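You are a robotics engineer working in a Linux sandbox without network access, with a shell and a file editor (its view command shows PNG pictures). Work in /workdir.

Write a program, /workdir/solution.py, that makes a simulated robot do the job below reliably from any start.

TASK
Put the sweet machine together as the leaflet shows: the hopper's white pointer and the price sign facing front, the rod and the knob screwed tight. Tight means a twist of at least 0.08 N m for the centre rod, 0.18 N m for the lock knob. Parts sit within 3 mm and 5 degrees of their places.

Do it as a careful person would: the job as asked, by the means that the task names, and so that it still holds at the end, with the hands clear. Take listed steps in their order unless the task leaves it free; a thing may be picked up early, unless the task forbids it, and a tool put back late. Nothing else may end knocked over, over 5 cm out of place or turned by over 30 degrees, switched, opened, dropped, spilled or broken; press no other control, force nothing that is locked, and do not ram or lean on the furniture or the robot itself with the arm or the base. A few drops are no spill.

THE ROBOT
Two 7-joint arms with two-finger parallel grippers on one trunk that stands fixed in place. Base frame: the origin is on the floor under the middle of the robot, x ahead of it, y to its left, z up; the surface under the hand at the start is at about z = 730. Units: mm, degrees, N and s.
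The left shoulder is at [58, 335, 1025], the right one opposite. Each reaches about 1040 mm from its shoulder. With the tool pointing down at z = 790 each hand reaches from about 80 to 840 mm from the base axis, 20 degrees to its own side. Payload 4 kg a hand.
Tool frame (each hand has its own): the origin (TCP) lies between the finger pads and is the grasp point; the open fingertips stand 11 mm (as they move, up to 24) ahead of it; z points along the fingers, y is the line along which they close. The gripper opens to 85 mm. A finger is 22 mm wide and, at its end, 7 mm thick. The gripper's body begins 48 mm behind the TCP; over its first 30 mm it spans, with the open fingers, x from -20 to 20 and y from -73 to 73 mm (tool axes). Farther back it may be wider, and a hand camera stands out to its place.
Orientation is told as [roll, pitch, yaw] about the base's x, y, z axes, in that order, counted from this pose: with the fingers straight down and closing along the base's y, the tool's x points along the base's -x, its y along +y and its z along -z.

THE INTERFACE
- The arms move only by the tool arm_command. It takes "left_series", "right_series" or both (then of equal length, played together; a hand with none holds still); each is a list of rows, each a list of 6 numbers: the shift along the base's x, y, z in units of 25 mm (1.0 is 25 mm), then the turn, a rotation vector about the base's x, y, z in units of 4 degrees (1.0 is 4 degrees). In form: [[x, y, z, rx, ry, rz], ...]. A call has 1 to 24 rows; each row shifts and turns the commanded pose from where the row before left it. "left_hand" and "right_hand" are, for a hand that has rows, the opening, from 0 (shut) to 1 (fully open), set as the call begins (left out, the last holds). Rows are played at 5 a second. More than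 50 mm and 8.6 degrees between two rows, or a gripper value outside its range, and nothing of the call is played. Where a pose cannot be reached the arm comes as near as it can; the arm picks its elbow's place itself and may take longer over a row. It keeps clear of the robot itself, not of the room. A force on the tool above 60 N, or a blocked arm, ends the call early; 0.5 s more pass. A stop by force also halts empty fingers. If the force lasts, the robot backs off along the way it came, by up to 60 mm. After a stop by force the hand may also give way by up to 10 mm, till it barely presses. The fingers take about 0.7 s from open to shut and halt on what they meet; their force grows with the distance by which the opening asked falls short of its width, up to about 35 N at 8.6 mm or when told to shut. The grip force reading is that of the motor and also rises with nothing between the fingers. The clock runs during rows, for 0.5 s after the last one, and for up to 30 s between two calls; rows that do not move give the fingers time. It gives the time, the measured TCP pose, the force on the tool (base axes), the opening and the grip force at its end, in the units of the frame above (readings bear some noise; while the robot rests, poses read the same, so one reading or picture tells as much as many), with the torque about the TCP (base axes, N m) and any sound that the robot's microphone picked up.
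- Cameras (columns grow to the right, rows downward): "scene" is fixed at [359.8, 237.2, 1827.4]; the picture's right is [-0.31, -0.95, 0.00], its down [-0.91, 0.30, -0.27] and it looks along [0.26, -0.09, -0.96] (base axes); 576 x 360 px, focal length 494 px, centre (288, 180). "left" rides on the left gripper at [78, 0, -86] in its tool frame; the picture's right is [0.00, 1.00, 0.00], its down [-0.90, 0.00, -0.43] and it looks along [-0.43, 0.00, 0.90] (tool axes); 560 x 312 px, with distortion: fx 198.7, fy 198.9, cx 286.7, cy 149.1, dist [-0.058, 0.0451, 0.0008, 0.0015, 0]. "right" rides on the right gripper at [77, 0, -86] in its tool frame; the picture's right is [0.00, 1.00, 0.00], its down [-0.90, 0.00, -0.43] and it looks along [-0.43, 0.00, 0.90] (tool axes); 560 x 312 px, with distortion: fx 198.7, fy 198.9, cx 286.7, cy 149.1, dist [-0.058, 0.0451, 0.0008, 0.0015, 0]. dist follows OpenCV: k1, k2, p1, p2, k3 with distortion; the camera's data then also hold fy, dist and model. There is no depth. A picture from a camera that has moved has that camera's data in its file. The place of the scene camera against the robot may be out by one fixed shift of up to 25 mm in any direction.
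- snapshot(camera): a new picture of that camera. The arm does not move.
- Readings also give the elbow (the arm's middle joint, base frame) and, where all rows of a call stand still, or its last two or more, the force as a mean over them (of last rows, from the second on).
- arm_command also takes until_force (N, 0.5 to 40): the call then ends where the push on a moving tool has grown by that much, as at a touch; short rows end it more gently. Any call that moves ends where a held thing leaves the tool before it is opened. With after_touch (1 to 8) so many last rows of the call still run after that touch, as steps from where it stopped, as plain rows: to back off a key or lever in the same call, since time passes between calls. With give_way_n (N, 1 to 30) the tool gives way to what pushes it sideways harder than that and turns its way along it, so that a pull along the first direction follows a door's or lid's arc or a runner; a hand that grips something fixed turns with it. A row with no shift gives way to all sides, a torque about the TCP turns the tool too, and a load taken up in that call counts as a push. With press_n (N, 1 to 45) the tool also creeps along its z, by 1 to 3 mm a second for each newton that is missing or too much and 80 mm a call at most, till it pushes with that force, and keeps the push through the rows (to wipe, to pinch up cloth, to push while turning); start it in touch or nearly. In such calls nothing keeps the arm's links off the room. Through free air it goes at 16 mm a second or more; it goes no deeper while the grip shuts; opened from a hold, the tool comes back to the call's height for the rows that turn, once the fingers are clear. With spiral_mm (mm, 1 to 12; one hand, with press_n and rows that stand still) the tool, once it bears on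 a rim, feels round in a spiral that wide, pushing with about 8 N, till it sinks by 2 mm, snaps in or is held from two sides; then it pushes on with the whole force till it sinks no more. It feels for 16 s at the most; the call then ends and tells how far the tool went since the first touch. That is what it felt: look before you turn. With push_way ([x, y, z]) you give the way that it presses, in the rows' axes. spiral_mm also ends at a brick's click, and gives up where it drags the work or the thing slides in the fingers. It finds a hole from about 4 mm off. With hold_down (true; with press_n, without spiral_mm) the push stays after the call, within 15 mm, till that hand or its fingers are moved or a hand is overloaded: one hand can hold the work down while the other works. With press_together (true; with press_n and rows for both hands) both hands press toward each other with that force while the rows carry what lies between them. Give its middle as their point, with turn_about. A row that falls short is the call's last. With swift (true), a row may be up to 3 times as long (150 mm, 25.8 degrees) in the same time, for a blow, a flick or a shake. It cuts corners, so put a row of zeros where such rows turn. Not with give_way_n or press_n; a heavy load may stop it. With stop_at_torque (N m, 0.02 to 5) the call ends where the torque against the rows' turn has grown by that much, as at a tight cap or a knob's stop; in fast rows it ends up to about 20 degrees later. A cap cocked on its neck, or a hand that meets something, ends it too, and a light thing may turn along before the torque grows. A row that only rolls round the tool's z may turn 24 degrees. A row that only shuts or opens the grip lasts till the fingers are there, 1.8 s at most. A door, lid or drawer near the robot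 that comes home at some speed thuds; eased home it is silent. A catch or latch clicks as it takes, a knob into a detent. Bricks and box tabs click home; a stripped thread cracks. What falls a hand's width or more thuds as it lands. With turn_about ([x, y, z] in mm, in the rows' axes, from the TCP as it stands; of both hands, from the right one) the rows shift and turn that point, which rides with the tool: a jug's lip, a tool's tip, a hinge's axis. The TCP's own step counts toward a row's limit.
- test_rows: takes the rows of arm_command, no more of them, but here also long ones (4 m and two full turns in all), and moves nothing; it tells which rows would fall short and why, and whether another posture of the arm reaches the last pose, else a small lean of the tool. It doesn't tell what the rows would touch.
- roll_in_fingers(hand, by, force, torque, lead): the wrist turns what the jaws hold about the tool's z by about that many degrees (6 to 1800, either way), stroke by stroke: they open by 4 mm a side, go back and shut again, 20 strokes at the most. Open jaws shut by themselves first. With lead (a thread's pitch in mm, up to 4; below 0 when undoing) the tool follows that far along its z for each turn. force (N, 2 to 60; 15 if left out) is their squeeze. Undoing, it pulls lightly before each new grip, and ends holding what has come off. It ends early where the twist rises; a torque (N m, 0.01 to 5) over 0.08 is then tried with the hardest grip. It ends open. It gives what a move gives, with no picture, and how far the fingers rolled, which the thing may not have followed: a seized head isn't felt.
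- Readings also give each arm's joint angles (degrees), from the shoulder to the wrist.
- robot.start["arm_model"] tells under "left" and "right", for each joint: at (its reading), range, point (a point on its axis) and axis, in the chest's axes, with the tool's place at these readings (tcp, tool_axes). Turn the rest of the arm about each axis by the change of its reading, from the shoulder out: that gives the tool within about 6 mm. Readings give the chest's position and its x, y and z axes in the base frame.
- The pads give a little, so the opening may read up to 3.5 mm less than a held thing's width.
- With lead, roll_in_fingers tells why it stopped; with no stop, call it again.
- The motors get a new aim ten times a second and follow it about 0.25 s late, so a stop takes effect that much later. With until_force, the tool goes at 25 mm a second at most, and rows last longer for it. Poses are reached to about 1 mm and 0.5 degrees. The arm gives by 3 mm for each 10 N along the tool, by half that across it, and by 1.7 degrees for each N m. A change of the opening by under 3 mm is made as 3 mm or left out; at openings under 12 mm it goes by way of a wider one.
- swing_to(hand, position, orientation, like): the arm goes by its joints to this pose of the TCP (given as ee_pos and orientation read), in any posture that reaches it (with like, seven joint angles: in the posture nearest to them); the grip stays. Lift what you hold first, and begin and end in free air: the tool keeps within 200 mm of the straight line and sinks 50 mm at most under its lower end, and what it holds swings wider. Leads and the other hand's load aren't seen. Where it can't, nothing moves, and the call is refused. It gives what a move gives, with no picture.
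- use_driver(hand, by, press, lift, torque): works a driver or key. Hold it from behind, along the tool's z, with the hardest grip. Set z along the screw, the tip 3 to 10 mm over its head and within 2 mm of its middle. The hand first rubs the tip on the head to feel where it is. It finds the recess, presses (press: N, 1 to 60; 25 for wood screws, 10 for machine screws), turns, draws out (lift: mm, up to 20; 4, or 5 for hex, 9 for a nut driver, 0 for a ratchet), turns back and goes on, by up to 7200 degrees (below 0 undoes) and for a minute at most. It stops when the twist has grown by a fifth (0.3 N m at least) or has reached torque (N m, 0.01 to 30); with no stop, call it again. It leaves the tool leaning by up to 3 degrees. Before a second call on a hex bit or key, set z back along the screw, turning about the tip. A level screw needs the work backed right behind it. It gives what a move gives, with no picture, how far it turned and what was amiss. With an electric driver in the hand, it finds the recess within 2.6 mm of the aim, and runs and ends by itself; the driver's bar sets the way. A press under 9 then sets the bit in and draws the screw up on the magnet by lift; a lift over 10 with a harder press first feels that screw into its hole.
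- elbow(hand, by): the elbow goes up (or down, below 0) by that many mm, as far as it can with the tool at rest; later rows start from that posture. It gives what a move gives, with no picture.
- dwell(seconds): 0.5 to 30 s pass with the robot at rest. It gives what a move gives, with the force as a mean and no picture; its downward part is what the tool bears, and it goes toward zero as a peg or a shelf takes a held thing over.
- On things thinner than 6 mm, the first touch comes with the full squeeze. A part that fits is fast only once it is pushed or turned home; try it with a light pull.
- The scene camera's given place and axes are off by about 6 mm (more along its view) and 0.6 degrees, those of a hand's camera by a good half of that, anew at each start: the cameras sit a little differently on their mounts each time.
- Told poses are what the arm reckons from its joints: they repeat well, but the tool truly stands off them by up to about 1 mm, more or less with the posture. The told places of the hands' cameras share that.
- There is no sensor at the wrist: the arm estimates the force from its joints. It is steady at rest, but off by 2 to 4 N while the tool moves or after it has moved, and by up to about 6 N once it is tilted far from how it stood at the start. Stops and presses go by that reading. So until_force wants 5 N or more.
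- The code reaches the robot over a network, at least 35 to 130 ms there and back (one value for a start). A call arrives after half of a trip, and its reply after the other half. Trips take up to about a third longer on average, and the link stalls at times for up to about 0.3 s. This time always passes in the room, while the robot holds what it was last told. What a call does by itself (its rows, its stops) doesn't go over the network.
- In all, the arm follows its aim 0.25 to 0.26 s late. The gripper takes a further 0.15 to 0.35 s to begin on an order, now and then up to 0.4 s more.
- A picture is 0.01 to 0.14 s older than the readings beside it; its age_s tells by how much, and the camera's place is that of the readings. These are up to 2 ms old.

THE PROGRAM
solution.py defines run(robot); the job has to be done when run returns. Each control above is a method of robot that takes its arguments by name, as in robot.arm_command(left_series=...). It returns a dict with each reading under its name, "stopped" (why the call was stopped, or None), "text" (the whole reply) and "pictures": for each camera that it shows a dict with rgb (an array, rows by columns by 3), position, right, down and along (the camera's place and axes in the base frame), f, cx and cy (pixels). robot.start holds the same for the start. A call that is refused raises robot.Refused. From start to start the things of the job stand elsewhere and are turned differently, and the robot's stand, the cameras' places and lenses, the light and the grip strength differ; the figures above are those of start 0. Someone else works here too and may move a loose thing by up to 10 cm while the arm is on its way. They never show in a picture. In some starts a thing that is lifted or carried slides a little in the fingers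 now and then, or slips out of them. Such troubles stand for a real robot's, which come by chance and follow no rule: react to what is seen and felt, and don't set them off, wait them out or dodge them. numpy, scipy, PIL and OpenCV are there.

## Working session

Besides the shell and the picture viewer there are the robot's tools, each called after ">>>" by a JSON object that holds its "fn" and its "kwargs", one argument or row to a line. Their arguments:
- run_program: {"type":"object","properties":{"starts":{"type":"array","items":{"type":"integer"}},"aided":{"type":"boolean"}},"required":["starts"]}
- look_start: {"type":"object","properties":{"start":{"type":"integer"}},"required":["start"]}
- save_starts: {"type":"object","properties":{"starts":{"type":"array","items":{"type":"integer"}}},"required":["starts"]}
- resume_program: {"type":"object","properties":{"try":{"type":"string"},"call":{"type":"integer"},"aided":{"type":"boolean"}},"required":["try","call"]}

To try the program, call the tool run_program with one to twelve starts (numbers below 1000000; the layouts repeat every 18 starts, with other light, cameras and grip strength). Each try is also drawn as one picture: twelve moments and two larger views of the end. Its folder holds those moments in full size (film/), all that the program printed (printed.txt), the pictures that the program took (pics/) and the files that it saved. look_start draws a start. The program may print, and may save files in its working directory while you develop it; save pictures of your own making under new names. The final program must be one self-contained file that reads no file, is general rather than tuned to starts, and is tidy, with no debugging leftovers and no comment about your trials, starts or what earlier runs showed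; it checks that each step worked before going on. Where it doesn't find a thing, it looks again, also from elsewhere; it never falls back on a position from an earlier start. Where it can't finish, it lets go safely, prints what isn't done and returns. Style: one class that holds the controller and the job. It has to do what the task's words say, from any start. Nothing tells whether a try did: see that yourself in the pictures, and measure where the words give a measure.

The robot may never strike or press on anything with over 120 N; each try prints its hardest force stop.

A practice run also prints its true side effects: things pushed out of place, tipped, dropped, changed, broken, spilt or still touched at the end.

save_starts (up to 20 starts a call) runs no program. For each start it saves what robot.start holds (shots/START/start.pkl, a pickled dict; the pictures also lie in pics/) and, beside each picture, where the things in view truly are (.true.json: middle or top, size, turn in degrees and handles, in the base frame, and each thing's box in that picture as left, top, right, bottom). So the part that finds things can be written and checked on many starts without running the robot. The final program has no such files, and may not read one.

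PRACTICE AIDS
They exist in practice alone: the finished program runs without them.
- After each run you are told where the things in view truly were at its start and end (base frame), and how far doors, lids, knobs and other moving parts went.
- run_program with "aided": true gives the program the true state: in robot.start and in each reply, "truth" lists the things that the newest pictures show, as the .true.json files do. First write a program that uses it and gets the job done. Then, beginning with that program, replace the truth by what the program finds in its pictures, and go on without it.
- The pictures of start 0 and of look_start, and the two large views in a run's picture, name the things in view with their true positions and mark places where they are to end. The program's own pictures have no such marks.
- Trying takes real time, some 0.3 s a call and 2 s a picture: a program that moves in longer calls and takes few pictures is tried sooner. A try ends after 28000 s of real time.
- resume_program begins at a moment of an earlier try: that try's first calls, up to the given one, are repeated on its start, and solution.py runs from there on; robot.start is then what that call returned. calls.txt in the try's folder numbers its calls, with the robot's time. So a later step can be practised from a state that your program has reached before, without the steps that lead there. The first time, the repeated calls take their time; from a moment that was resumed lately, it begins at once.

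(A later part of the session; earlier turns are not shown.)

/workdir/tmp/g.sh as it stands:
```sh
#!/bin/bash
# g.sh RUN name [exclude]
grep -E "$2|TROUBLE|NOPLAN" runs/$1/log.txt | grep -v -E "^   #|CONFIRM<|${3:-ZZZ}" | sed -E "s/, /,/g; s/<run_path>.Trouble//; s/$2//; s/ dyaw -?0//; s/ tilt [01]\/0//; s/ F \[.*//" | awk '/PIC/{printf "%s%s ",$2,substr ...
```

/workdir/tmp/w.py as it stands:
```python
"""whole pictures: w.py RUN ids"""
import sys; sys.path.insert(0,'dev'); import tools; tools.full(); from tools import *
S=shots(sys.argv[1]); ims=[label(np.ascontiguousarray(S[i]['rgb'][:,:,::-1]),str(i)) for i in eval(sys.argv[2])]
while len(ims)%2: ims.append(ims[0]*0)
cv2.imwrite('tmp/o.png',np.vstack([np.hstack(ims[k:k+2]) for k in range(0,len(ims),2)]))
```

```bash
cd /workdir && export OMP_NUM_THREADS=1 && rm -rf dev_bak6 && cp -r dev dev_bak6 && for r in runs/029*; do echo $r; grep -E "CHECK (price|coin box)" $r/log.txt | cut -c1-150; done; cat tmp/end.py | head -20; python tmp/end.py 029
```

```text
runs/029_start40
CHECK coin box True TRUE off [0.1, -0.8, -0.8] yaw 0 tilt 0
CHECK price sign True TRUE off [1.3, -0.4, 0.0] yaw 1 tilt 0
CHECK price sign True TRUE off [1.3, -0.4, 0.0] yaw 1 tilt 0
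runs/029_start41
CHECK coin box True TRUE off [0.8, -0.3, -0.8] yaw 0 tilt 0
CHECK price sign True TRUE off [0.8, -0.4, 0.0] yaw 1 tilt 0
CHECK price sign True TRUE off [1.3, -0.4, 0.0] yaw 1 tilt 0
runs/029_start42
CHECK coin box True TRUE off [2.0, 0.4, -0.8] yaw 0 tilt 0
CHECK price sign True TRUE off [0.3, -0.5, 0.0] yaw 1 tilt 0
CHECK price sign True TRUE off [0.7, 0.5, 0.0] yaw 1 tilt 0
runs/029_start43
CHECK coin box True TRUE off [0.2, -0.7, -0.8] yaw 0 tilt 0
CHECK price sign True TRUE off [-0.8, 0.3, 0.0] yaw 2 tilt 0
CHECK price sign True TRUE off [-0.8, 0.3, 0.0] yaw 1 tilt 0
runs/029_start44
CHECK coin box True TRUE off [0.3, 0.5, -0.8] yaw 0 tilt 0
CHECK price sign True TRUE off [0.9, 1.5, 0.0] yaw 1 tilt 1
CHECK price sign True TRUE off [-0.2, -0.4, 0.0] yaw 1 tilt 0
runs/029_start52
CHECK coin box True TRUE off [1.2, -0.6, -0.8] yaw 1 tilt 0
CHECK price sign True TRUE off [1.2, 0.5, 0.0] yaw 2 tilt 0
CHECK price sign True TRUE off [1.3, -0.5, 0.0] yaw 1 tilt 0
"""end check from the logs' last truth: usage end.py RUN..."""
import sys,glob,re
for r in sys.argv[1:]:
  for d in sorted(glob.glob(f'/workdir/runs/{r}*')):
    L=open(d+'/log.txt').read().split('\n'); last={}
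    for l in L:
        m=re.match(r'CHECK (.*?) (True|False) TRUE off (.*)',l)
        if m: last[m[1]]=m[2][0]+m[3].replace(' ','')
    print(d[14:],len(last),' '.join(f'{k[:7]}:{v}' for k,v in last.items() if v[0]=='F' or max(abs(x) for x in eval(v[1:v.index("]")+1]))>2.2 or not v.endswith(('tilt0','tilt1','tilt2'))))
029_start40 14 
029_start41 14 
029_start42 14 
029_start43 14 small r:T[-0.2,0.5,0.0]yaw120tilt180
029_start44 14 
029_start52 14 
```

```bash
cd /workdir && export OMP_NUM_THREADS=1 && sed -n 160,182p dev/d_parts.py && sed -n 204,250p dev/d_parts.py && W=160 tmp/g.sh 029_start43 "small ring" "TROUBLE" | head -30; cat tmp/cb.py
```

```text
    return {
        "catch dish": part(
            shape([tube(0, 22, 0.3, 3), tube(20.9, 23.9, 0.3, 13.8)], "yellow"),
            shift(0, -76.5, 12), 4, round_grasps(48, 5.5, 15, bite=6, spare=7) + from_below(48, 9), ALL_ROUND,
            tumbles=(180,), leeway=4.2),
        "coin box": part(
            shape([plate(65, 81.5), box(-25.8, 25.8, -31, -28, 0.5, 39.7), box(-25.8, -22.9, -28, -1.5, 0.5, 39.7),
                   box(22.9, 25.8, -28, -1.5, 0.5, 39.7), box(-22.9, 22.9, -28, -1.5, 0.5, 3)], "shady",
                  clarity=0.8),
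            shift(0, 41.1, 12), 83,
            grasps((0, 0, 66), 65, range(-40, 41, 5), (90, 270), ledge=95)
            + spare_grasps((-19, 0, 22), 51.6, range(-135, -44, 15)) + spare_grasps((0, 0, 22), 65, range(45, 136, 15))
            + spare_grasps((0, -14.7, 22), 32.5, (-105, -90, -75, 75, 90, 105), (0,), -8),
            tumbles=(90, -90, (90, 78), (90, -78)), hover=63, keyed=True),
        "chute plate": part(
            shape([plate(65, 38), box(-13.7, 13.7, -24.1, -1.5, 19.7, 21.7), box(-13.7, 13.7, -20, -1.5, 33.3, 35.7),
                   box(-13.7, -10.9, -24.1, -1.5, 21.7, 33.3), box(10.9, 13.7, -24.1, -1.5, 21.7, 33.3)]),
            shift(0, -41.1, 12), 83,
            edge_grasps(38) + grasps((-16, 0, 28), 27, range(-130, -39, 5), (90,), **spout)
            + grasps((16, 0, 28), 27, range(40, 131, 5), (270,), **spout)
            + spare_grasps((0, 0, 9), 65, range(150, 211, 15)),
            rests=(40.3, -90), tumbles=(90, 174), stands=(40.3, -90), slim=True, keyed=True),
        "price sign": part(
            tumbles=(180,), guided=12, play=0.6,
            badge=badge((0, -53, 12), (0, -58, 12), (14, 0, 0), 1, [turn("z", angle) for angle in (90, 180, 270)])),
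        "dosing wheel": part(
            shape([tube(4.3, 36.3, 0.5, 10.3), tube(4.3, 11, 10.3, 21.8)], "white", pockets), shift(z=101), 49,
            round_grasps(22, 12, 35, 7.5, bite=6, spare=7) + from_below(72.6, 10), (0, 120, 240), tumbles=(180,)),
        "stirrer": part(
            shape([tube(4.3, 10.8, 0.5, 15.4)] + [box(10, 32.8, -2, 2, 0.5, 4.2, turn("z", 90 * k)) for k in range(4)],
                  "blue"),
            shift(z=123), 27,
            round_grasps(22, 5.5, 30, 7.5, bite=6, spare=7) + spare_grasps((0, 0, 2), 65.6, (180,), (0, 90)),
            (0, 90, 180, 270), tumbles=(180,)),
        "large ring": part(
            shape([tube(42.7, 49.9, 0.5, 15.3)]), shift(z=101), 49,
            wall_grasps(43, 50, 8, 15, ledge=131, **thin), ALL_ROUND, host="hopper"),
        "centre rod": part(
            shape([prism(hexagon, 0, 72.5), tube(0, 2.7, 72.5, 104.7)]), shift(z=140.5), 10,
            grasps((0, 0, 45), 14, range(-30, 31, 5), range(0, 360, 60), bite=14, spare=8)
            + from_the_side(15, (14, 55), 3),
            ALL_ROUND, rests=(90,), screwed=True, flats=True, slim=True, berths=[shift(0, 73.3, 7)]),
        "globe": part(
            shape([tube(43.2, 46.3, 0, 12), lathe([(43.2, 12), (46.3, 12), (55.3, 28), (52, 28)]),
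                   lathe([(52, 28), (55.3, 28), (58.3, 44), (55, 44)]),
                   lathe([(55, 44), (58.3, 44), (56.2, 60), (52, 60)]),
                   lathe([(52, 60), (56.2, 60), (45.6, 79.7), (33.2, 79.7)]), tube(33.2, 37.3, 79.7, 94.8)],
                  belly=(45.5 * UP, np.array([58.6, 58.6, 54.5])), clarity=0.8),
            shift(z=116.7), 129,
            round_grasps(75, 83, 20) + spare_grasps((0, 44.7, 4), 4.5, range(120, 241, 30), range(0, 360, 30)),
            ALL_ROUND, tumbles=(180, 120), host="hopper"),
        "small ring": part(
            shape([tube(38, 43.7, 0.4, 13.5)], "yellow"), shift(z=200), 46,
            wall_grasps(38.2, 44, 6.5, 20, ledge=212, **thin), ALL_ROUND, host="globe", play=0.6),
        "domed lid": part(
            shape([tube(3.6, 31.8, 0.3, 6.1), lathe([(3.6, 6.1), (44, 6.1), (44, 8.7), (15.5, 17), (3.6, 17)]),
                   tube(3.6, 15.5, 17, 26.7)], "red"),
            shift(z=207.5), 38, round_grasps(31.2, 18, bite=6, spare=7) + from_below(64, 5.3), ALL_ROUND,
            tumbles=(180,), host="globe", guided=12, play=0.6, push=11),
        "lock knob": part(
            shape([tube(0, 9, 0.3, 2.3), tube(0, 14.2, 2.3, 19.1)], "dark"), shift(z=235), 10.5,
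            round_grasps(29.6, 3, 40, spare=7) + from_below(29.6, 14) + from_the_side(29.6, (8,), 5),
            ALL_ROUND, tumbles=(180, 90), screwed=True),
    }
  CAND  [(0.69,[430,133,736],0),(0.06,[551,604,736],0)]
DECIDE  True err [0.1,-1.0,-0.1]
PLAN  right  w 7.1999999999999975 call 904
132r   CONFIRM  err [0.8,-0.5,-0.1]
133r   CONFIRM  err [0.7,-0.4,-0.1]
134l 135l 136l   CAND  [(0.71,[463,105,736],0),(0.36,[464,112,736],0),(0.02,[436,121,996],0)]
DECIDE  True err [0.4,-0.4,-0.1] tilt 0/180
PLAN  right  w 7.1999999999999975 call 940
137r   CONFIRM  err [1.4,-0.4,-0.1] tilt 0/180
138r   CONFIRM  err [1.3,-0.4,-0.1] tilt 0/180
139r 140r   MEASURE  0.53 step [-0.2,0.1,-0.2,0.0,0.1,0.2] err [-0.4,0.3,0.5] tilt 0/180 | seen off [-0.3,-0.3,61.3,0.0,0.1,-60.1] TRUE off [-0.2,0.5,61.0] yaw 
  LOWER  left 9.8 tried [-0.8,0.8,9.7,-0.1,0.1,-59.6]
  LOWER  left 6.2 tried [-0.9,-0.8,6.1,-0.0,0.2,-60.0]
141r   MEASURE  0.51 step [0.3,-0.9,-0.7,-1.7,-1.5,-0.2] err [0.1,0.1,0.3] tilt 2/177 | seen off [-1.0,-0.3,8.2,-1.0,-1.9,-59.9] TRUE off [-1.1,-0.6,8.0] yaw 12
142r   MEASURE  0.49 step [0.2,-0.1,0.1,-0.2,-0.5,-0.1] err [-0.0,-0.0,0.4] tilt 3/177 | seen off [-1.2,-0.4,12.0,-1.5,-2.3,-59.6] TRUE off [-1.1,-0.6,12.0] yaw
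  LOWER  left 6.4 tried [0.2,1.0,6.5,0.3,-0.1,-60.2]
143r   MEASURE  0.57 step [0.1,0.1,0.2,0.2,-0.0,-0.1] err [0.4,-0.6,0.5] tilt 0/180 | seen off [-0.1,0.4,5.9,0.2,0.0,-60.5] TRUE off [-0.2,0.5,6.0] yaw 120 tilt
144r 145r   MEASURE  0.62 step [-1.2,0.2,0.1,0.1,0.4,0.0] err [1.1,-0.4,0.7] tilt 0/180 | seen off [-0.5,1.1,0.5,0.3,0.3,-59.4] TRUE off [-0.2,0.5,0.0] yaw 120 
CHECK  True TRUE off [-0.2,0.5,0.0] yaw 120 tilt 180
import sys; sys.path.insert(0,'dev'); import tools; tools.full(); from tools import *
P,B=bodies_all(); ims=[]; S=shots(sys.argv[1])
for i in eval(sys.argv[2]):
    a,v=revive(S[i]); ims.append(label(np.ascontiguousarray(np.uint8(255*(v.rgb[:,:,::-1]/255)**0.75)),f"{i} {v.tag[:30]}"))
while len(ims)%2: ims.append(ims[0]*0)
cv2.imwrite('tmp/o.png',np.vstack([np.hstack(ims[k:k+2]) for k in range(0,len(ims),2)]))
```

>>> {"fn": "run_program", "kwargs": {
  "starts": [45,46,47,48,49,50],
  "aided": true
}}

```text
start 45: the program ran to its end; ended at 727 s after 390 calls; force stops 0; side effects: none; picture: runs/030_start45/film.png
truly, at the start (base frame, mm): sweet machine base middle [654.0, 31.0, 805.0], turned -86.0 degrees; coin box middle [616.0, -405.0, 770.0], turned 133.0 degrees; catch dish middle [463.0, -278.0, 737.0], turned -122.0 degrees; chute plate middle [699.0, -110.0, 739.0], turned -95.0 degrees; coin plate middle [811.0, -456.0, 739.0], turned 3.0 degrees; price sign middle [652.0, -294.0, 768.0], turned -108.0 degrees; hopper middle [675.0, 469.0, 750.0], turned -157.0 degrees; dosing wheel middle [841.0, -170.0, 741.0], turned 93.0 degrees; stirrer middle [508.0, -147.0, 738.0], turned -86.0 degrees; large ring middle [509.0, 443.0, 738.0], turned -157.0 degrees; globe middle [676.0, 272.0, 777.0], turned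 -80.0 degrees; small ring middle [516.0, 219.0, 737.0], turned 125.0 degrees; domed lid middle [614.0, -144.0, 743.0], turned 8.0 degrees; centre rod middle [702.0, -310.0, 789.0], turned -108.0 degrees; lock knob middle [462.0, 3.0, 740.0], turned -122.0 degrees; parts block middle [633.0, -287.0, 743.0], turned -108.0 degrees
truly, at the end (base frame, mm): sweet machine base middle [654.0, 31.0, 805.0], turned -86.0 degrees; coin box middle [703.0, 64.0, 782.0], turned -86.0 degrees; catch dish middle [602.0, 58.0, 749.0], turned 177.0 degrees; chute plate middle [625.0, 59.0, 761.0], turned -86.0 degrees; coin plate middle [811.0, -456.0, 739.0], turned 3.0 degrees; price sign middle [748.0, -27.0, 731.0], turned 78.0 degrees; hopper middle [675.0, 469.0, 750.0], turned -157.0 degrees; dosing wheel middle [841.0, -170.0, 741.0], turned 93.0 degrees; stirrer middle [508.0, -147.0, 738.0], turned -86.0 degrees; large ring middle [509.0, 443.0, 738.0], turned -157.0 degrees; globe middle [676.0, 272.0, 777.0], turned -80.0 degrees; small ring middle [516.0, 219.0, 737.0], turned 125.0 degrees; domed lid middle [614.0, -145.0, 743.0], turned 8.0 degrees; centre rod middle [702.0, -310.0, 789.0], turned -108.0 degrees; lock knob middle [462.0, 3.0, 740.0], turned -122.0 degrees; clothes peg middle [550.0, -680.0, 728.0], turned -70.0 degrees
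price sign: it slipped from the fingers; trying again
  found price sign 748 -27 731 err [-1.8, -0.3, 0.8] dyaw 0 tilt 90/90
price sign: there is no way to go on with it; trying again
  found price sign 748 -27 731 err [-1.6, -0.0, 0.8] dyaw 0 tilt 90/90
price sign: there is no way to go on with it; trying again
  found price sign 748 -27 731 err [-1.7, -0.1, 0.8] dyaw 0 tilt 90/90
price sign: there is no way to go on with it; trying again
  found price sign 748 -27 731 err [-1.6, -0.1, 0.8] dyaw -0 tilt 90/90
price sign: there is no way to go on with it; trying again
  found price sign 748 -27 731 err [-1.8, 0.0, 0.8] dyaw -0 tilt 90/90
price sign: there is no way to go on with it; trying again
  found price sign 748 -27 731 err [-1.7, -0.0, 0.8] dyaw -0 tilt 90/90
price sign: there is no way to go on with it; trying again
  found price sign 748 -27 731 err [-1.6, 0.1, 0.8] dyaw -0 tilt 90/90
price sign: there is no way to go on with it; trying again
  found price sign 748 -27 731 err [-1.7, -0.0, 0.8] dyaw 0 tilt 90/90
price sign: there is no way to go on with it; trying again
  found price sign 748 -27 731 err [-1.9, -0.1, 0.8] dyaw -0 tilt 90/90
price sign: there is no way to go on with it; trying again
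  found price sign 748 -27 731 err [-1.6, -0.1, 0.8] dyaw -0 tilt 90/90
Stopped: the price sign cannot be mounted. Not mounted: price sign, coin plate, hopper, dosing wheel, stirrer, large ring, centre rod, globe, small ring, domed lid, lock knob
pecks {} pics 83 cpu 113

start 46: the program ran to its end; ended at 2402 s after 1427 calls; force stops 0; side effects: none; picture: runs/030_start46/film.png
truly, at the start (base frame, mm): sweet machine base middle [666.0, 25.0, 805.0], turned -95.0 degrees; coin box middle [655.0, -439.0, 770.0], turned 180.0 degrees; catch dish middle [497.0, -57.0, 737.0], turned 108.0 degrees; chute plate middle [599.0, -180.0, 739.0], turned 101.0 degrees; coin plate middle [500.0, -152.0, 739.0], turned 19.0 degrees; price sign middle [549.0, -303.0, 768.0], turned -83.0 degrees; hopper middle [678.0, 346.0, 750.0], turned -73.0 degrees; dosing wheel middle [750.0, -348.0, 741.0], turned -22.0 degrees; stirrer middle [477.0, 89.0, 738.0], turned -84.0 degrees; large ring middle [609.0, 537.0, 738.0], turned -13.0 degrees; globe middle [680.0, 206.0, 777.0], turned -91.0 degrees; small ring middle [531.0, 372.0, 737.0], turned -67.0 degrees; domed lid middle [830.0, -161.0, 743.0], turned -91.0 degrees; centre rod middle [602.0, -297.0, 789.0], turned -83.0 degrees; lock knob middle [512.0, 8.0, 740.0], turned -91.0 degrees; parts block middle [529.0, -306.0, 743.0], turned -83.0 degrees
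truly, at the end (base frame, mm): sweet machine base middle [666.0, 25.0, 805.0], turned -95.0 degrees; catch dish middle [618.0, 59.0, 749.0], turned 152.0 degrees; chute plate middle [642.0, 57.0, 761.0], turned -95.0 degrees; coin plate middle [647.0, 57.0, 801.0], turned -95.0 degrees; price sign middle [636.0, -30.0, 769.0], turned -94.0 degrees; hopper middle [687.0, 53.0, 839.0], turned -95.0 degrees; dosing wheel middle [694.0, 53.0, 842.0], turned 25.0 degrees; stirrer middle [694.0, 52.0, 861.0], turned -5.0 degrees; large ring middle [693.0, 53.0, 839.0], turned -153.0 degrees; globe middle [694.0, 52.0, 894.0], turned -107.0 degrees; small ring middle [694.0, 52.0, 937.0], turned -148.0 degrees; domed lid middle [695.0, 51.0, 951.0], turned -82.0 degrees; centre rod middle [694.0, 52.0, 923.0], turned -80.0 degrees; lock knob middle [694.0, 52.0, 975.0], turned -62.0 degrees; clothes peg middle [550.0, -680.0, 728.0], turned -70.0 degrees; parts block middle [529.0, -306.0, 743.0], turned -84.0 degrees
coin plate: it slipped from the fingers; trying again
  found coin plate 571 -59 739 err [0.4, 0.4, -0.8] dyaw 179 tilt 54/126
coin plate: it is the other way round; trying again
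The sweet machine is together.
pecks {'coin pl': 3, 'hopper': 27, 'domed l': 4} pics 170 cpu 194

start 47: the program ran to its end; ended at 1995 s after 1122 calls; force stops 0; side effects: none; picture: runs/030_start47/film.png
truly, at the start (base frame, mm): sweet machine base middle [522.0, -187.0, 805.0], turned -180.0 degrees; coin box middle [406.0, -309.0, 770.0], turned -174.0 degrees; catch dish middle [328.0, -220.0, 737.0], turned -144.0 degrees; chute plate middle [319.0, -539.0, 739.0], turned -158.0 degrees; coin plate middle [556.0, -382.0, 739.0], turned -145.0 degrees; price sign middle [437.0, -465.0, 768.0], turned -90.0 degrees; hopper middle [649.0, 272.0, 750.0], turned -92.0 degrees; dosing wheel middle [624.0, -542.0, 741.0], turned -109.0 degrees; stirrer middle [312.0, 194.0, 738.0], turned 110.0 degrees; large ring middle [470.0, 237.0, 738.0], turned -166.0 degrees; globe middle [471.0, 32.0, 777.0], turned 89.0 degrees; small ring middle [299.0, -6.0, 737.0], turned 88.0 degrees; domed lid middle [708.0, -421.0, 743.0], turned 106.0 degrees; centre rod middle [490.0, -465.0, 789.0], turned -90.0 degrees; lock knob middle [321.0, -113.0, 740.0], turned 73.0 degrees; parts block middle [417.0, -465.0, 743.0], turned -90.0 degrees
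truly, at the end (base frame, mm): sweet machine base middle [522.0, -187.0, 805.0], turned -180.0 degrees; coin box middle [552.0, -239.0, 782.0], turned -180.0 degrees; catch dish middle [551.0, -136.0, 749.0], turned -159.0 degrees; chute plate middle [551.0, -160.0, 761.0], turned -180.0 degrees; coin plate middle [551.0, -164.0, 801.0], turned -180.0 degrees; price sign middle [465.0, -162.0, 769.0], turned -179.0 degrees; hopper middle [551.0, -204.0, 839.0], turned 180.0 degrees; dosing wheel middle [553.0, -212.0, 842.0], turned -59.0 degrees; stirrer middle [553.0, -212.0, 861.0], turned 90.0 degrees; large ring middle [552.0, -211.0, 839.0], turned 89.0 degrees; globe middle [551.0, -213.0, 894.0], turned -91.0 degrees; small ring middle [551.0, -213.0, 937.0], turned -49.0 degrees; domed lid middle [551.0, -213.0, 951.0], turned -76.0 degrees; centre rod middle [552.0, -212.0, 923.0], turned 161.0 degrees; lock knob middle [552.0, -212.0, 975.0], turned -67.0 degrees; red tape gun middle [461.0, 569.0, 759.0], turned 10.0 degrees
truly, parts that move: delivery box back wall turns from 90 (shut) to 0 (open) degrees: 178 at the start, 178 to 178 on the way, 178 at the end
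The sweet machine is together.
pecks {'coin bo': 3, 'price s': 5, 'hopper': 13} pics 147 cpu 176

start 48: the program ran to its end; ended at 1871 s after 1011 calls; force stops 0; side effects: none; picture: runs/030_start48/film.png
truly, at the start (base frame, mm): sweet machine base middle [471.0, -114.0, 805.0], turned -98.0 degrees; coin box middle [313.0, -180.0, 770.0], turned -177.0 degrees; catch dish middle [291.0, -324.0, 737.0], turned 154.0 degrees; chute plate middle [695.0, -330.0, 739.0], turned 153.0 degrees; coin plate middle [374.0, -541.0, 739.0], turned 52.0 degrees; price sign middle [387.0, -415.0, 768.0], turned -90.0 degrees; hopper middle [515.0, 280.0, 750.0], turned 2.0 degrees; dosing wheel middle [573.0, -476.0, 741.0], turned -25.0 degrees; stirrer middle [279.0, -85.0, 738.0], turned 84.0 degrees; large ring middle [405.0, 411.0, 738.0], turned 2.0 degrees; globe middle [475.0, 101.0, 777.0], turned -69.0 degrees; small ring middle [296.0, 195.0, 737.0], turned 19.0 degrees; domed lid middle [514.0, -292.0, 743.0], turned -45.0 degrees; centre rod middle [440.0, -415.0, 789.0], turned -90.0 degrees; lock knob middle [305.0, 41.0, 740.0], turned -3.0 degrees; leaflet middle [732.0, -85.0, 863.0], turned -96.0 degrees
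truly, at the end (base frame, mm): sweet machine base middle [471.0, -115.0, 805.0], turned -98.0 degrees; catch dish middle [425.0, -78.0, 749.0], turned -79.0 degrees; chute plate middle [449.0, -81.0, 761.0], turned -98.0 degrees; coin plate middle [453.0, -81.0, 801.0], turned -98.0 degrees; price sign middle [438.0, -168.0, 769.0], turned -97.0 degrees; hopper middle [492.0, -87.0, 839.0], turned -98.0 degrees; dosing wheel middle [500.0, -88.0, 842.0], turned 140.0 degrees; stirrer middle [500.0, -88.0, 861.0], turned 172.0 degrees; large ring middle [498.0, -88.0, 839.0], turned -142.0 degrees; globe middle [499.0, -87.0, 894.0], turned -168.0 degrees; small ring middle [500.0, -87.0, 937.0], turned 100.0 degrees; domed lid middle [499.0, -87.0, 951.0], turned -146.0 degrees; centre rod middle [500.0, -88.0, 923.0], turned -99.0 degrees; lock knob middle [500.0, -88.0, 975.0], turned -93.0 degrees; red tape gun middle [411.0, 619.0, 759.0], turned 10.0 degrees; parts block middle [366.0, -415.0, 743.0], turned -90.0 degrees
The sweet machine is together.
pecks {'chute p': 3, 'hopper': 4} pics 139 cpu 172

start 49: the program ran to its end; ended at 2201 s after 1132 calls; force stops 0; side effects: none; picture: runs/030_start49/film.png
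truly, at the start (base frame, mm): sweet machine base middle [605.0, -92.0, 805.0], turned 149.0 degrees; coin box middle [520.0, -250.0, 770.0], turned -26.0 degrees; catch dish middle [434.0, 196.0, 737.0], turned -103.0 degrees; chute plate middle [648.0, -337.0, 739.0], turned -117.0 degrees; coin plate middle [382.0, -152.0, 739.0], turned -88.0 degrees; price sign middle [537.0, -415.0, 768.0], turned -90.0 degrees; hopper middle [661.0, 256.0, 750.0], turned 12.0 degrees; dosing wheel middle [532.0, -511.0, 741.0], turned -2.0 degrees; stirrer middle [420.0, -55.0, 738.0], turned 78.0 degrees; large ring middle [501.0, 390.0, 738.0], turned -133.0 degrees; globe middle [640.0, 111.0, 777.0], turned -89.0 degrees; small ring middle [503.0, 88.0, 737.0], turned -82.0 degrees; domed lid middle [767.0, -424.0, 743.0], turned -135.0 degrees; centre rod middle [590.0, -415.0, 789.0], turned -90.0 degrees; lock knob middle [454.0, -131.0, 740.0], turned 76.0 degrees; parts block middle [517.0, -415.0, 743.0], turned -90.0 degrees
truly, at the end (base frame, mm): sweet machine base middle [605.0, -92.0, 805.0], turned 149.0 degrees; coin box middle [604.0, -152.0, 782.0], turned 148.0 degrees; catch dish middle [657.0, -64.0, 749.0], turned 121.0 degrees; chute plate middle [645.0, -85.0, 761.0], turned 149.0 degrees; coin plate middle [642.0, -88.0, 801.0], turned 149.0 degrees; price sign middle [569.0, -41.0, 769.0], turned 150.0 degrees; hopper middle [621.0, -123.0, 839.0], turned 148.0 degrees; dosing wheel middle [618.0, -129.0, 842.0], turned 149.0 degrees; stirrer middle [618.0, -129.0, 861.0], turned 54.0 degrees; large ring middle [617.0, -128.0, 839.0], turned -124.0 degrees; globe middle [618.0, -128.0, 894.0], turned -152.0 degrees; small ring middle [618.0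, -129.0, 937.0], turned 139.0 degrees; domed lid middle [618.0, -128.0, 951.0], turned 162.0 degrees; centre rod middle [618.0, -129.0, 923.0], turned 163.0 degrees; lock knob middle [618.0, -129.0, 975.0], turned -144.0 degrees; parts block middle [517.0, -415.0, 743.0], turned -90.0 degrees
catch dish: it does not sit right; trying again
catch dish: there is no way to go on with it; trying again
  found catch dish 657 -64 749 err [0.3, 0.4, 0.5] dyaw -0 tilt 2/0
The sweet machine is together.
Out of reach, and perhaps not quite in place: catch dish
pecks {'globe': 3} pics 189 cpu 246

start 50: the program ran to its end; ended at 1960 s after 1050 calls; force stops 0; side effects: none; picture: runs/030_start50/film.png
truly, at the start (base frame, mm): sweet machine base middle [577.0, -129.0, 805.0], turned 180.0 degrees; coin box middle [529.0, -511.0, 770.0], turned -13.0 degrees; catch dish middle [499.0, -296.0, 737.0], turned 22.0 degrees; chute plate middle [394.0, -517.0, 739.0], turned 105.0 degrees; coin plate middle [665.0, -449.0, 739.0], turned -8.0 degrees; price sign middle [529.0, -412.0, 768.0], turned -89.0 degrees; hopper middle [704.0, 264.0, 750.0], turned -33.0 degrees; dosing wheel middle [828.0, -450.0, 741.0], turned 173.0 degrees; stirrer middle [433.0, -54.0, 738.0], turned 5.0 degrees; large ring middle [502.0, 300.0, 738.0], turned 45.0 degrees; globe middle [637.0, 76.0, 777.0], turned 88.0 degrees; small ring middle [454.0, 151.0, 737.0], turned -31.0 degrees; domed lid middle [597.0, -311.0, 743.0], turned 90.0 degrees; centre rod middle [582.0, -412.0, 789.0], turned -89.0 degrees; lock knob middle [453.0, -181.0, 740.0], turned -171.0 degrees; parts block middle [509.0, -413.0, 743.0], turned -89.0 degrees
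truly, at the end (base frame, mm): sweet machine base middle [577.0, -129.0, 805.0], turned 180.0 degrees; coin box middle [607.0, -181.0, 782.0], turned 180.0 degrees; catch dish middle [607.0, -79.0, 749.0], turned 49.0 degrees; chute plate middle [607.0, -102.0, 761.0], turned 180.0 degrees; coin plate middle [607.0, -107.0, 801.0], turned 180.0 degrees; price sign middle [520.0, -104.0, 769.0], turned -179.0 degrees; hopper middle [607.0, -147.0, 839.0], turned 180.0 degrees; dosing wheel middle [608.0, -155.0, 842.0], turned 179.0 degrees; stirrer middle [607.0, -155.0, 861.0], turned -1.0 degrees; large ring middle [607.0, -153.0, 839.0], turned -46.0 degrees; globe middle [607.0, -155.0, 894.0], turned -19.0 degrees; small ring middle [606.0, -155.0, 937.0], turned -139.0 degrees; domed lid middle [607.0, -156.0, 951.0], turned -93.0 degrees; centre rod middle [607.0, -154.0, 923.0], turned -164.0 degrees; lock knob middle [607.0, -154.0, 975.0], turned -13.0 degrees; parts block middle [509.0, -413.0, 743.0], turned -89.0 degrees
catch dish: it is not where it was; trying again
  found catch dish 502 -236 737 err [-0.1, -0.2, 0.2] dyaw -0 tilt 0/0
The sweet machine is together.
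pecks {'coin pl': 3, 'hopper': 3, 'small r': 4, 'domed l': 3} pics 151 cpu 187
```

```bash
cd /workdir && export OMP_NUM_THREADS=1 && sed -n 1,20p dev/e_plan.py && sed -n 33,275p dev/e_plan.py && cat dev/c_grip.py && sed -n 47,122p dev/d_parts.py
```

```text
# ---------------------------------------------------------------- reaching and planning

HANDS = ("left", "right")
CANTS = np.array([0, -8, 8, -15, 15])  # how far the fingers may be askew on a part at the end of the reach


def other_hand(hand):
    return HANDS[hand == "left"]


def side_of(hand):
    return 1 if hand == "left" else -1


def parking(hand):
    return shift(420, side_of(hand) * 520, TABLE + 330) @ turn("z", 180 + side_of(hand) * 27) @ DOWN


def posture(arm, poses):
    """With the elbow up: the wrist's distance from the shoulder, its bearing, its bend and the hand's roll."""
    pointing = poses[..., :3, 2]
    span = poses[..., :3, 3] - arm.hand * pointing - arm.shoulder
    reach = norm(span)
    along = np.minimum((reach ** 2 + arm.upper ** 2 - arm.fore ** 2) / (2 * reach), arm.upper)[..., None]
    above = np.cross(unit(span), unit(np.cross(UP, span)))
    forearm = unit(span - along * unit(span) - np.sqrt(arm.upper ** 2 - along ** 2) * above)
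    hinge = np.cross(forearm, pointing)
    bend = np.arctan2(norm(hinge), (forearm * pointing).sum(-1))
    roll = np.arctan2((poses[..., :3, 0] * hinge).sum(-1), -(poses[..., :3, 1] * hinge).sum(-1))
    return reach, np.degrees(np.arctan2(span[..., 1], span[..., 0])), np.degrees(bend), np.degrees(roll)


def strain(arm, poses, rolling=True):
    """How near the poses are to the arm's limits: 0 at ease, infinite out of reach."""
    reach, bearing, bend, roll = posture(arm, poses)
    total = 0.0
    for value, easy, limit in ((reach, 680, 727), (-reach, -330, -270), (bend, 95, 114), (-bend, -30, -12),
                               (np.abs(roll) * rolling, 125, 166), (np.abs(bearing), 80, 110)):
        share = np.maximum(value - easy, 0) / (limit - easy)
        total = total + np.where(share > 1, np.inf, 2 * share ** 2)
    return total


def within_reach(arm, pose, reach=715.0):
    """The pose, drawn level toward the shoulder as far as the arm needs."""
    span = pose[:3, 3] - arm.hand * pose[:3, 2] - arm.shoulder
    excess = norm(span[:2]) - np.sqrt(max(reach ** 2 - span[2] ** 2, 0))
    return shift(*-unit(span[:2]) * max(excess, 0)) @ pose


def to_coordinates(arm, pose, roll=None):
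    """Position, lean and turn of the tool, the turn counted as the last joint makes it."""
    _, bearing, _, usual = posture(arm, pose)
    lean = unit(np.cross(-UP, pose[:3, 2]))[:2] * np.degrees(np.arccos(np.clip(-pose[2, 2], -1, 1)))
    wound = bearing + 180 + (usual if roll is None else roll)
    facing = heading(-(twist([0, 0, 0, *-lean, 0]) @ pose)[:2, 0])
    return np.r_[pose[:3, 3], lean, wound + wrap(facing - wound)]


def from_coordinates(values):
    return twist([*values[:5], 0]) @ turn("z", values[5]) @ DOWN


def sweep(corners, step, angle=8.0, tight=lambda pose: False):
    """Poses along the straight lines between coordinates; four times as many where it is tight."""
    poses = []
    for a, b in zip(corners, corners[1:]):
        count = int(np.ceil(max(norm((b - a)[:3]) / step, norm((b - a)[3:]) / angle)))
        marks = np.linspace(a, b, count + 1)
        for here, there in zip(marks, marks[1:]):
            parts = 4 if tight(from_coordinates(here)) or tight(from_coordinates(there)) else 1
            poses += [from_coordinates(values) for values in np.linspace(here, there, parts + 1)[1:]]
    return poses


def room(bodies, obstacles, enough=20.0):
    """The least gap between any of the placed bodies and the obstacles or the table."""
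    gap = enough
    for body, pose in bodies:
        points = apply(pose, body.points)
        low, high = points.min(0), points.max(0)
        gap = min(gap, low[2] - TABLE)
        for other, where in obstacles:
            centre = apply(where, (other.low + other.high) / 2)
            if norm(centre - np.clip(centre, low, high)) < norm(other.high - other.low) / 2 + gap:
                gap = clearance(body, pose, other, where, gap)
    return gap


def route(arm, start, roll, end, load, obstacles):
    """A way of the tool from start to end that keeps its load, (body, pose in the tool), clear."""
    first, last = to_coordinates(arm, start, roll), to_coordinates(arm, end)

    def gap_at(pose):
        return room([(body, pose @ offset) for body, offset in load], obstacles, 30.0)

    at_ends = gap_at(start), gap_at(end)
    best, step, stretched = None, 40.0 / len(load), np.isinf(strain(arm, start, rolling=False))
    for detour, height in itertools.product((0, 150), range(0, 401, 50)):
        corners = [first]
        for share, values in ((0, first), (0.5, (first + last) / 2), (1, last)):
            raised = np.r_[values[0] - detour * (share == 0.5), values[1], max(values[2], TABLE + height), values[3:]]
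            raised[:3] = within_reach(arm, from_coordinates(raised), 722)[:3, 3]
            corners.append(raised)
        corners.append(last)
        poses = sweep(corners, 15.0, 6.0)
        if not poses:
            return []
        beyond = np.isinf(strain(arm, np.array(poses), rolling=False))
        if beyond[beyond.argmin() * stretched:].any():
            continue
        worst = np.inf
        for pose in poses:
            wanted = min(25.0, *(gap - 1 + max(norm((pose - there)[:2, 3]) - 5, 0) / 3
                                 for gap, there in zip(at_ends, (start, end))))
            gap = gap_at(pose)
            worst = min(worst, gap - wanted if gap > min(4, *at_ends) - 1 else -np.inf)
            if worst < -15:
                break
        if worst >= -15 and (best is None or worst > best[0]):
            best = worst, corners
        if worst >= 0:
            break
    return sweep(best[1], step, tight=lambda pose: gap_at(pose) < 14) if best else None


def cheapest_chain(taking, leaving, passing, goals, legs=4):
    """The cheapest carries from place 0 to a goal, each as (way of holding, place); no place means a hand-over.

    taking and leaving are costs by place and way, passing by the giver's and the taker's way.
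    """
    holding, history, best = taking[0], [], (np.inf, None)
    for _ in range(legs):
        options = holding + leaving + 6.0
        arrival, bringing = options.min(1), options.argmin(1)
        goal = goals[arrival[goals].argmin()]
        if arrival[goal] < best[0]:
            chain = [(bringing[goal], goal)]
            for sources, ways in history[::-1]:
                source = sources[chain[0][0]]
                chain.insert(0, (ways[source], source) if source < len(ways) else (source - len(ways), None))
            best = arrival[goal], chain
        if best[0] <= holding.min() + 12.0:
            break
        onward = np.vstack([arrival[:, None] + taking, holding[:, None] + passing])
        holding = onward.min(0)
        history.append((onward.argmin(0), bringing))
    return best[1]


def passing_costs(ways):
    """A first guess at the cost of each hand-over, and a number that is the same for hand-overs of like shape."""
    poses = np.array([grasp.pose for _, grasp in ways])
    pads = [np.array([apply(grasp.pose, (0, side * (grasp.width / 2 + 4), fingertip(grasp.width) - 10))
                      for _, grasp in ways]) for side in (-1, 1)]
    gaps = np.min([cdist(a, b) for a in pads for b in pads], 0)
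    angles = np.degrees(np.arccos(np.clip(poses[:, :3, 2] @ poses[:, :3, 2].T, -1, 1)))
    left = np.array([hand == "left" for hand, _ in ways])
    possible = (left[:, None] != left) & (angles > 75) & (gaps > 17)
    shapes = ([1.3, 2.1, 0.7, 0] @ np.linalg.inv(poses)) @ (poses @ [37, 59, 83, 1]).T * np.where(left, 1, -1)
    return np.where(possible, 20 + ((angles - 115) / 30) ** 2 + 60 / gaps.clip(17), np.inf), shapes


def meeting(arms, body, ways, spots, obstacles):
    """The part's pose for a hand-over between two ways of holding it, if there is one."""
    for (_, staying), (_, moving) in itertools.permutations(ways):
        shut, wide = gripper_shape(round(staying.width)), gripper_shape(round(moving.opening))
        states = [(gripper_shape(round(moving.width + 8)), 0)] + [(wide, back) for back in (0, 15, 35)]
        if any(clearance(shut, staying.pose, other, moving.pose @ shift(z=-back), 3.0) < 2 for other, back in states):
            return None
    grasps_of = dict(ways)
    across = unit(grasps_of["right"].pose[:3, 2] - grasps_of["left"].pose[:3, 2])
    aligned = turn("x", -np.degrees(np.arcsin(across[2]))) @ turn("z", 90 - heading(across)) @ shift(*-body.middle)
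    turns = [turn("z", yaw) @ turn("x", tilt) @ turn("y", roll) @ aligned
             for yaw in range(-60, 61, 20) for tilt in (-20, 0, 20) for roll in range(0, 360, 20)]
    places = [shift(*spot, TABLE + height) for spot in spots for height in (130, 190, 250, 310)]
    poses = np.reshape(np.reshape(places, (-1, 1, 4, 4)) @ turns, (-1, 4, 4))
    costs = (poses[:, 2, 3] - TABLE) / 150
    for hand, grasp in ways:
        tools = poses @ grasp.pose
        costs += strain(arms[hand], tools) + strain(arms[hand], tools @ shift(z=-STANDOFF)) / 2
        costs += (1 + tools[:, 2, 2]) ** 2 + np.where(tools[:, 2, 3] - TABLE < 120 * (1.5 + tools[:, 2, 2]), np.inf, 0)
    for number in np.argsort(costs)[:200:4]:
        bodies = [(gripper_shape(85), poses[number] @ grasp.pose @ shift(z=-back))
                  for _, grasp in ways for back in (0, STANDOFF)] + [(body, poses[number])]
        if costs[number] < 9 and room(bodies, obstacles, 30.0) >= 30:
            return poses[number]
    return None


def reach_costs(arms, ways, tools, raised):
    """The costs of taking and of leaving the part, by place and way."""
    leaning = np.degrees(np.arccos(np.clip(-tools[..., 2, 2], -1, 1)))
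    leaving = np.where(leaning > 54, np.inf, (leaning / 25) ** 2 + (leaning / 38) ** 6)
    taking = np.zeros_like(leaving)
    for hand in HANDS:
        own = np.isfinite(leaving) & [way[0] == hand for way in ways]
        leaving[own] += np.maximum(strain(arms[hand], tools[own]), strain(arms[hand], raised[own]))
        taking[own] = strain(arms[hand], tools[own] @ shift(z=-STANDOFF)) / 2
    return taking + leaving, leaving


def plan(arms, part, pose, seat, spots, obstacles, held=None):
    """The next step of the best plan that brings the part to its seat, if need be by free spots and hand-overs.

    A step with a grasp is to take the part, from the other hand at a meeting; one without is to put it at a target.
    """
    ways = [(held.hand, held.grasp)] if held else []
    ways += [(hand, grasp) for hand in HANDS for grasp in part.grasps]
    facings = ALL_ROUND if len(part.turns) < len(ALL_ROUND) else (0,)
    places = [pose] + [seat @ turn("z", angle) for angle in part.turns]
    goals = np.arange(1, len(places))
    places += [shift(*spot) @ turn("z", angle) @ rest for spot in spots for angle in facings for rest in part.stands]
    tools = np.array(places)[:, None] @ np.array([grasp.pose for _, grasp in ways])
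    drops = np.array([max(grasp.ledge + 1.5 - part.seat[2, 3] - grasp.lowest, 0) for _, grasp in ways])
    tools[goals, :, 2, 3] += np.minimum(drops, part.entry)
    canted = np.array([shift(z=abs(angle) / 3) @ tools[0] @ turn("x", angle) for angle in CANTS])
    costs, _ = reach_costs(arms, ways, canted, shift(z=LIFT) @ canted)
    cants = (costs + CANTS[:, None] ** 2 / 7).argmin(0) * [not grasp.slack for _, grasp in ways]
    tools[0] = canted[cants, range(len(ways))]
    raised = tools.copy()
    raised[..., 2, 3] += LIFT
    raised[goals, :, 2, 3] += part.entry + part.hover - LIFT - np.minimum(drops, part.entry)
    taking, leaving = reach_costs(arms, ways, tools, raised)
    if part.screwed:
        for (angle, most), hand in itertools.product(((-65, 4), (-35, np.inf), (35, np.inf), (65, 4)), HANDS):
            own = np.ix_(goals, [way[0] == hand for way in ways])
            turned = shift(z=6) @ about(seat[:3, 3], angle) @ tools[own]
            leaving[own] += np.minimum(strain(arms[hand], turned) / 2, most)
    leaving[goals] += np.where(np.isinf(drops), np.inf, [grasp.cost for _, grasp in ways])
    leaving[goals[-1] + 1:] += norm(np.array(places)[goals[-1] + 1:, None, :2, 3] - pose[:2, 3]) / 200
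    taking[0] += CANTS[cants] ** 2 / 7
    taking[goals], leaving[0] = np.inf, np.inf
    passing, shapes = passing_costs(ways)
    same = np.unique(np.round(tools[..., :3, 1:] @ [100, 37, 1] + 0.123, 1).reshape(-1, 3), axis=0,
                     return_inverse=True)[1].reshape(taking.shape)
    checked, meetings = set(), {}
    if held:
        taking[0], taking[:, 0], passing[:, 0] = np.inf, np.inf, np.inf
        taking[0, 0], same[0, 0] = 0.0, -1
        checked.add(-1)
    while chain := cheapest_chain(taking, leaving, passing, goals):
        stops = [(0, chain[0][0]), chain[-1][::-1]]
        pairs = []
        for (way, place), (onward, _) in zip(chain, chain[1:]):
            stops += [(place, way), (place, onward)] * (place is not None)
            pairs += [(way, onward)] * (place is None and (way, onward) not in meetings)
        stops = [stop for stop in stops if same[stop] not in checked]
        if stops:
            grasp, tool = ways[stops[0][1]][1], tools[stops[0]]
            wide = gripper_shape(round(grasp.opening))
            gap = room([(wide, tool @ shift(z=-grasp.slack)), (wide, raised[stops[0]]), (wide, tool @ shift(z=-30)),
                        (gripper_shape(round(grasp.width)), tool @ shift(z=-grasp.slack)),
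                        (gripper_shape(85), tool @ shift(z=-STANDOFF))], obstacles, 8.0)
            checked.add(same[stops[0]])
            for costs in (taking, leaving):
                costs[same == same[stops[0]]] += np.inf if gap < 1 else 3 * (1 - gap / 8) ** 2
        elif pairs:
            meetings[pairs[0]] = meeting(arms, part.body, [ways[way] for way in pairs[0]], spots, obstacles)
            if meetings[pairs[0]] is None:
                passing[np.abs(shapes - shapes[pairs[0]]) < 1e-5] = np.inf


# ---------------------------------------------------------------- the gripper

CAMERA = np.array([77.5, 0.0, -86.0])
SIGHT = unit([-0.31, 0.0, 0.95])
LIMB = shape([tube(0, 75, -30, 350)], spacing=15.0)


def fingertip(opening):
    """How far the fingertips stand ahead of the TCP."""
    return np.sqrt(57.5 ** 2 - (opening / 2 - 5.7) ** 2) - 33.0


@functools.lru_cache(maxsize=None)
def gripper_shape(opening):
    half, tip = opening / 2, fingertip(opening)
    knuckle = np.array([62.0, -87.0]) + (1 - opening / 85) * np.array([-6.0, 23.5])
    solids = [box(-20, 20, -22, 22, -100, -60), box(-30, 30, -38, 38, -100, -74), tube(0, 47, -360, -92),
              box(20, 95, -22, 22, -112, -70), box(30, 92, -46, 46, -172, -140), box(-67, -30, -25, 25, -127, -83)]
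    for side in (-1, 1):
        plane = np.array([[0, 0, side, 0], [side, 0, 0, 0], [0, 1, 0, 0], [0, 0, 0, 1.0]])
        solids += [
            prism([(half, tip), (half + 7.5, tip), (half + 8.5, tip - 38), (half, tip - 38)], -11, 11, plane),
            prism([(half + 1, tip - 37), (half + 14, tip - 34), (half + 32, tip - 47), (half + 32, tip - 57),
                   (half + 1, tip - 51)], -14, 14, plane),
            prism([(half + 32, tip - 49), (half + 19, tip - 53), knuckle + [-30, -6], knuckle + [7, -5],
                   knuckle + [7, 3]], -14, 14, plane),
            prism([(half + 1, tip - 41), (half + 14, tip - 43), (21, -80), (6, -75)], -20, 20, plane)]
    return shape(solids, spacing=5.0, seen=solids[:2] + solids[6:])
def plate(width, height):
    return box(0.3 - width / 2, width / 2 - 0.3, -1.5, 1.5, 0.3, height - 0.3)


def grasps(point, width, leans, headings, bite=8.0, spare=10.0, ledge=0.0, sunk=True, cost=0.0):
    """Ways to take a part. The fingers close along y, turned by a heading, and lean about that line.

    With sunk, the point's z is the lowest that the fingers get; else the pads reach past it by bite.
    ledge is the height over the table at which the machine stops the fingers. With a small bite they may
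    touch what lies under the part, by their slack.
    """
    found = []
    for lean, facing in itertools.product(leans, headings):
        depth = bite * np.cos(np.radians(lean)) + 11 * abs(np.sin(np.radians(lean)))
        centre = np.add(point, depth * UP * sunk)
        pose = turn("z", facing) @ shift(*centre) @ turn("y", lean) @ DOWN @ shift(z=bite - fingertip(width))
        found.append(Record(pose=pose, width=width, opening=min(width + 2 * spare, 85.0), lowest=centre[2] - depth,
                            ledge=ledge, slack=3.0 * (bite < 2), cost=cost + (lean / 25) ** 2 * sunk))
    return found


def round_grasps(width, lowest, most=30, flats=0.0, **more):
    """flats is the heading at which the fingers meet two facets squarely."""
    return grasps((0, 0, lowest), width, range(-most, most + 1, 5), np.add(ALL_ROUND, flats), **more)


def wall_grasps(inner, outer, lowest, most, **more):
    """A ring by its wall, which the facets inside make thicker."""
    middle, width, leans = (inner + outer - 1.4) / 2, outer - inner + 1.4, range(-most, most + 1, 5)
    return [grasp for y in (-middle, middle) for grasp in grasps((0, y, lowest), width, leans, ALL_ROUND, **more)]


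def edge_grasps(height):
    """A plate by its side edges: at its middle to turn it over, at its top to set it in, best with its face in view."""
    at_top = grasps((0, 0, height - 17), 65, range(-40, 41, 5), (90, 270), ledge=95)
    for grasp in at_top:
        _, y, z = apply(grasp.pose, CAMERA)
        grasp.cost += (max(28 - abs(heading((z - height, y))), 0) / 8) ** 2 + 2 * (y > 0)
    return at_top + grasps((0, 0, height / 2), 65, [*range(-130, -44, 5), *range(45, 131, 5)], (90, 270),
                           bite=5, ledge=np.inf, sunk=False)


def spare_grasps(point, width, leans, headings=(90,), bite=5.0, frame=np.eye(4)):
    """Ways to pick up a part that lies on another side, or to take it from the other hand; not to set it in."""
    found = grasps(point, width, leans, headings, bite, 6.0, ledge=np.inf, sunk=False)
    return [Record(**vars(grasp) | dict(pose=frame @ grasp.pose @ turn("z", roll)))
            for grasp in found for roll in (0, 180)]


def from_below(width, reach, leans=(180,)):
    """A round part by its underside, the fingertips reaching that far up."""
    return spare_grasps((0, 0, 0), width, leans, range(0, 180, 15), reach)


def from_the_side(width, heights, bite):
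    """A round part across its axis."""
    return [grasp for z in heights for grasp in spare_grasps((0, 0, z), width, (65, 90, 115), range(0, 360, 30), bite)]


def flat_grasps(width, height):
    """A plate that lies flat, by two edges, with the fingertips on what it lies on."""
    across = shift(z=height / 2) @ turn("y", 90)
    return [grasp for z in (11, height - 11) for grasp in spare_grasps((0, 0, z), width, (-90, 90), bite=1.8)] + [
        grasp for z in (-13, 13) for grasp in spare_grasps((0, 0, z), height, (-90, 90), bite=1.8, frame=across)]


def badge(start, end, across, sign, twins, flanks=()):
    """A stripe, lighter (1) or darker (-1) than its sides and flanks, that tells a part from its turned twins."""
    line = np.linspace(start, end, 12)
    return Record(lines=np.array([line, line - across, line + across, *(line + flank for flank in flanks)]),
                  sign=sign, twins=[np.eye(4), *twins])


def end_over_end(height):
    return shift(z=height) @ turn("y", 180)
```

```bash
cd /workdir && export OMP_NUM_THREADS=1 && W=160 tmp/g.sh 030_start45 "price sign" | sed -n 4,12p; python tmp/w.py 030_start45 "(54,55)"
```

```text
PLAN  right  w 3 call 224
51r   CONFIRM  err [-0.9,-0.3,-0.0]
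52r   CONFIRM  err [-0.6,0.4,-0.0]
TROUBLE : it slipped from the fingers
53r 54r 55r   CAND  [(1.18,[746,-27,731],90),(1.18,[746,-27,731],90),(0.59,[760,-30,731],90),(0.31,[738,-31,731],90)]
DECIDE  True err [-1.8,-0.3,0.8] tilt 90/90
NOPLAN  1
TROUBLE : there is no way to go on with it
56r 57r 58r   CAND  [(1.12,[746,-27,731],90),(1.12,[746,-27,731],90),(0.9,[746,-27,731],90),(0.6,[760,-30,731],90)]
```

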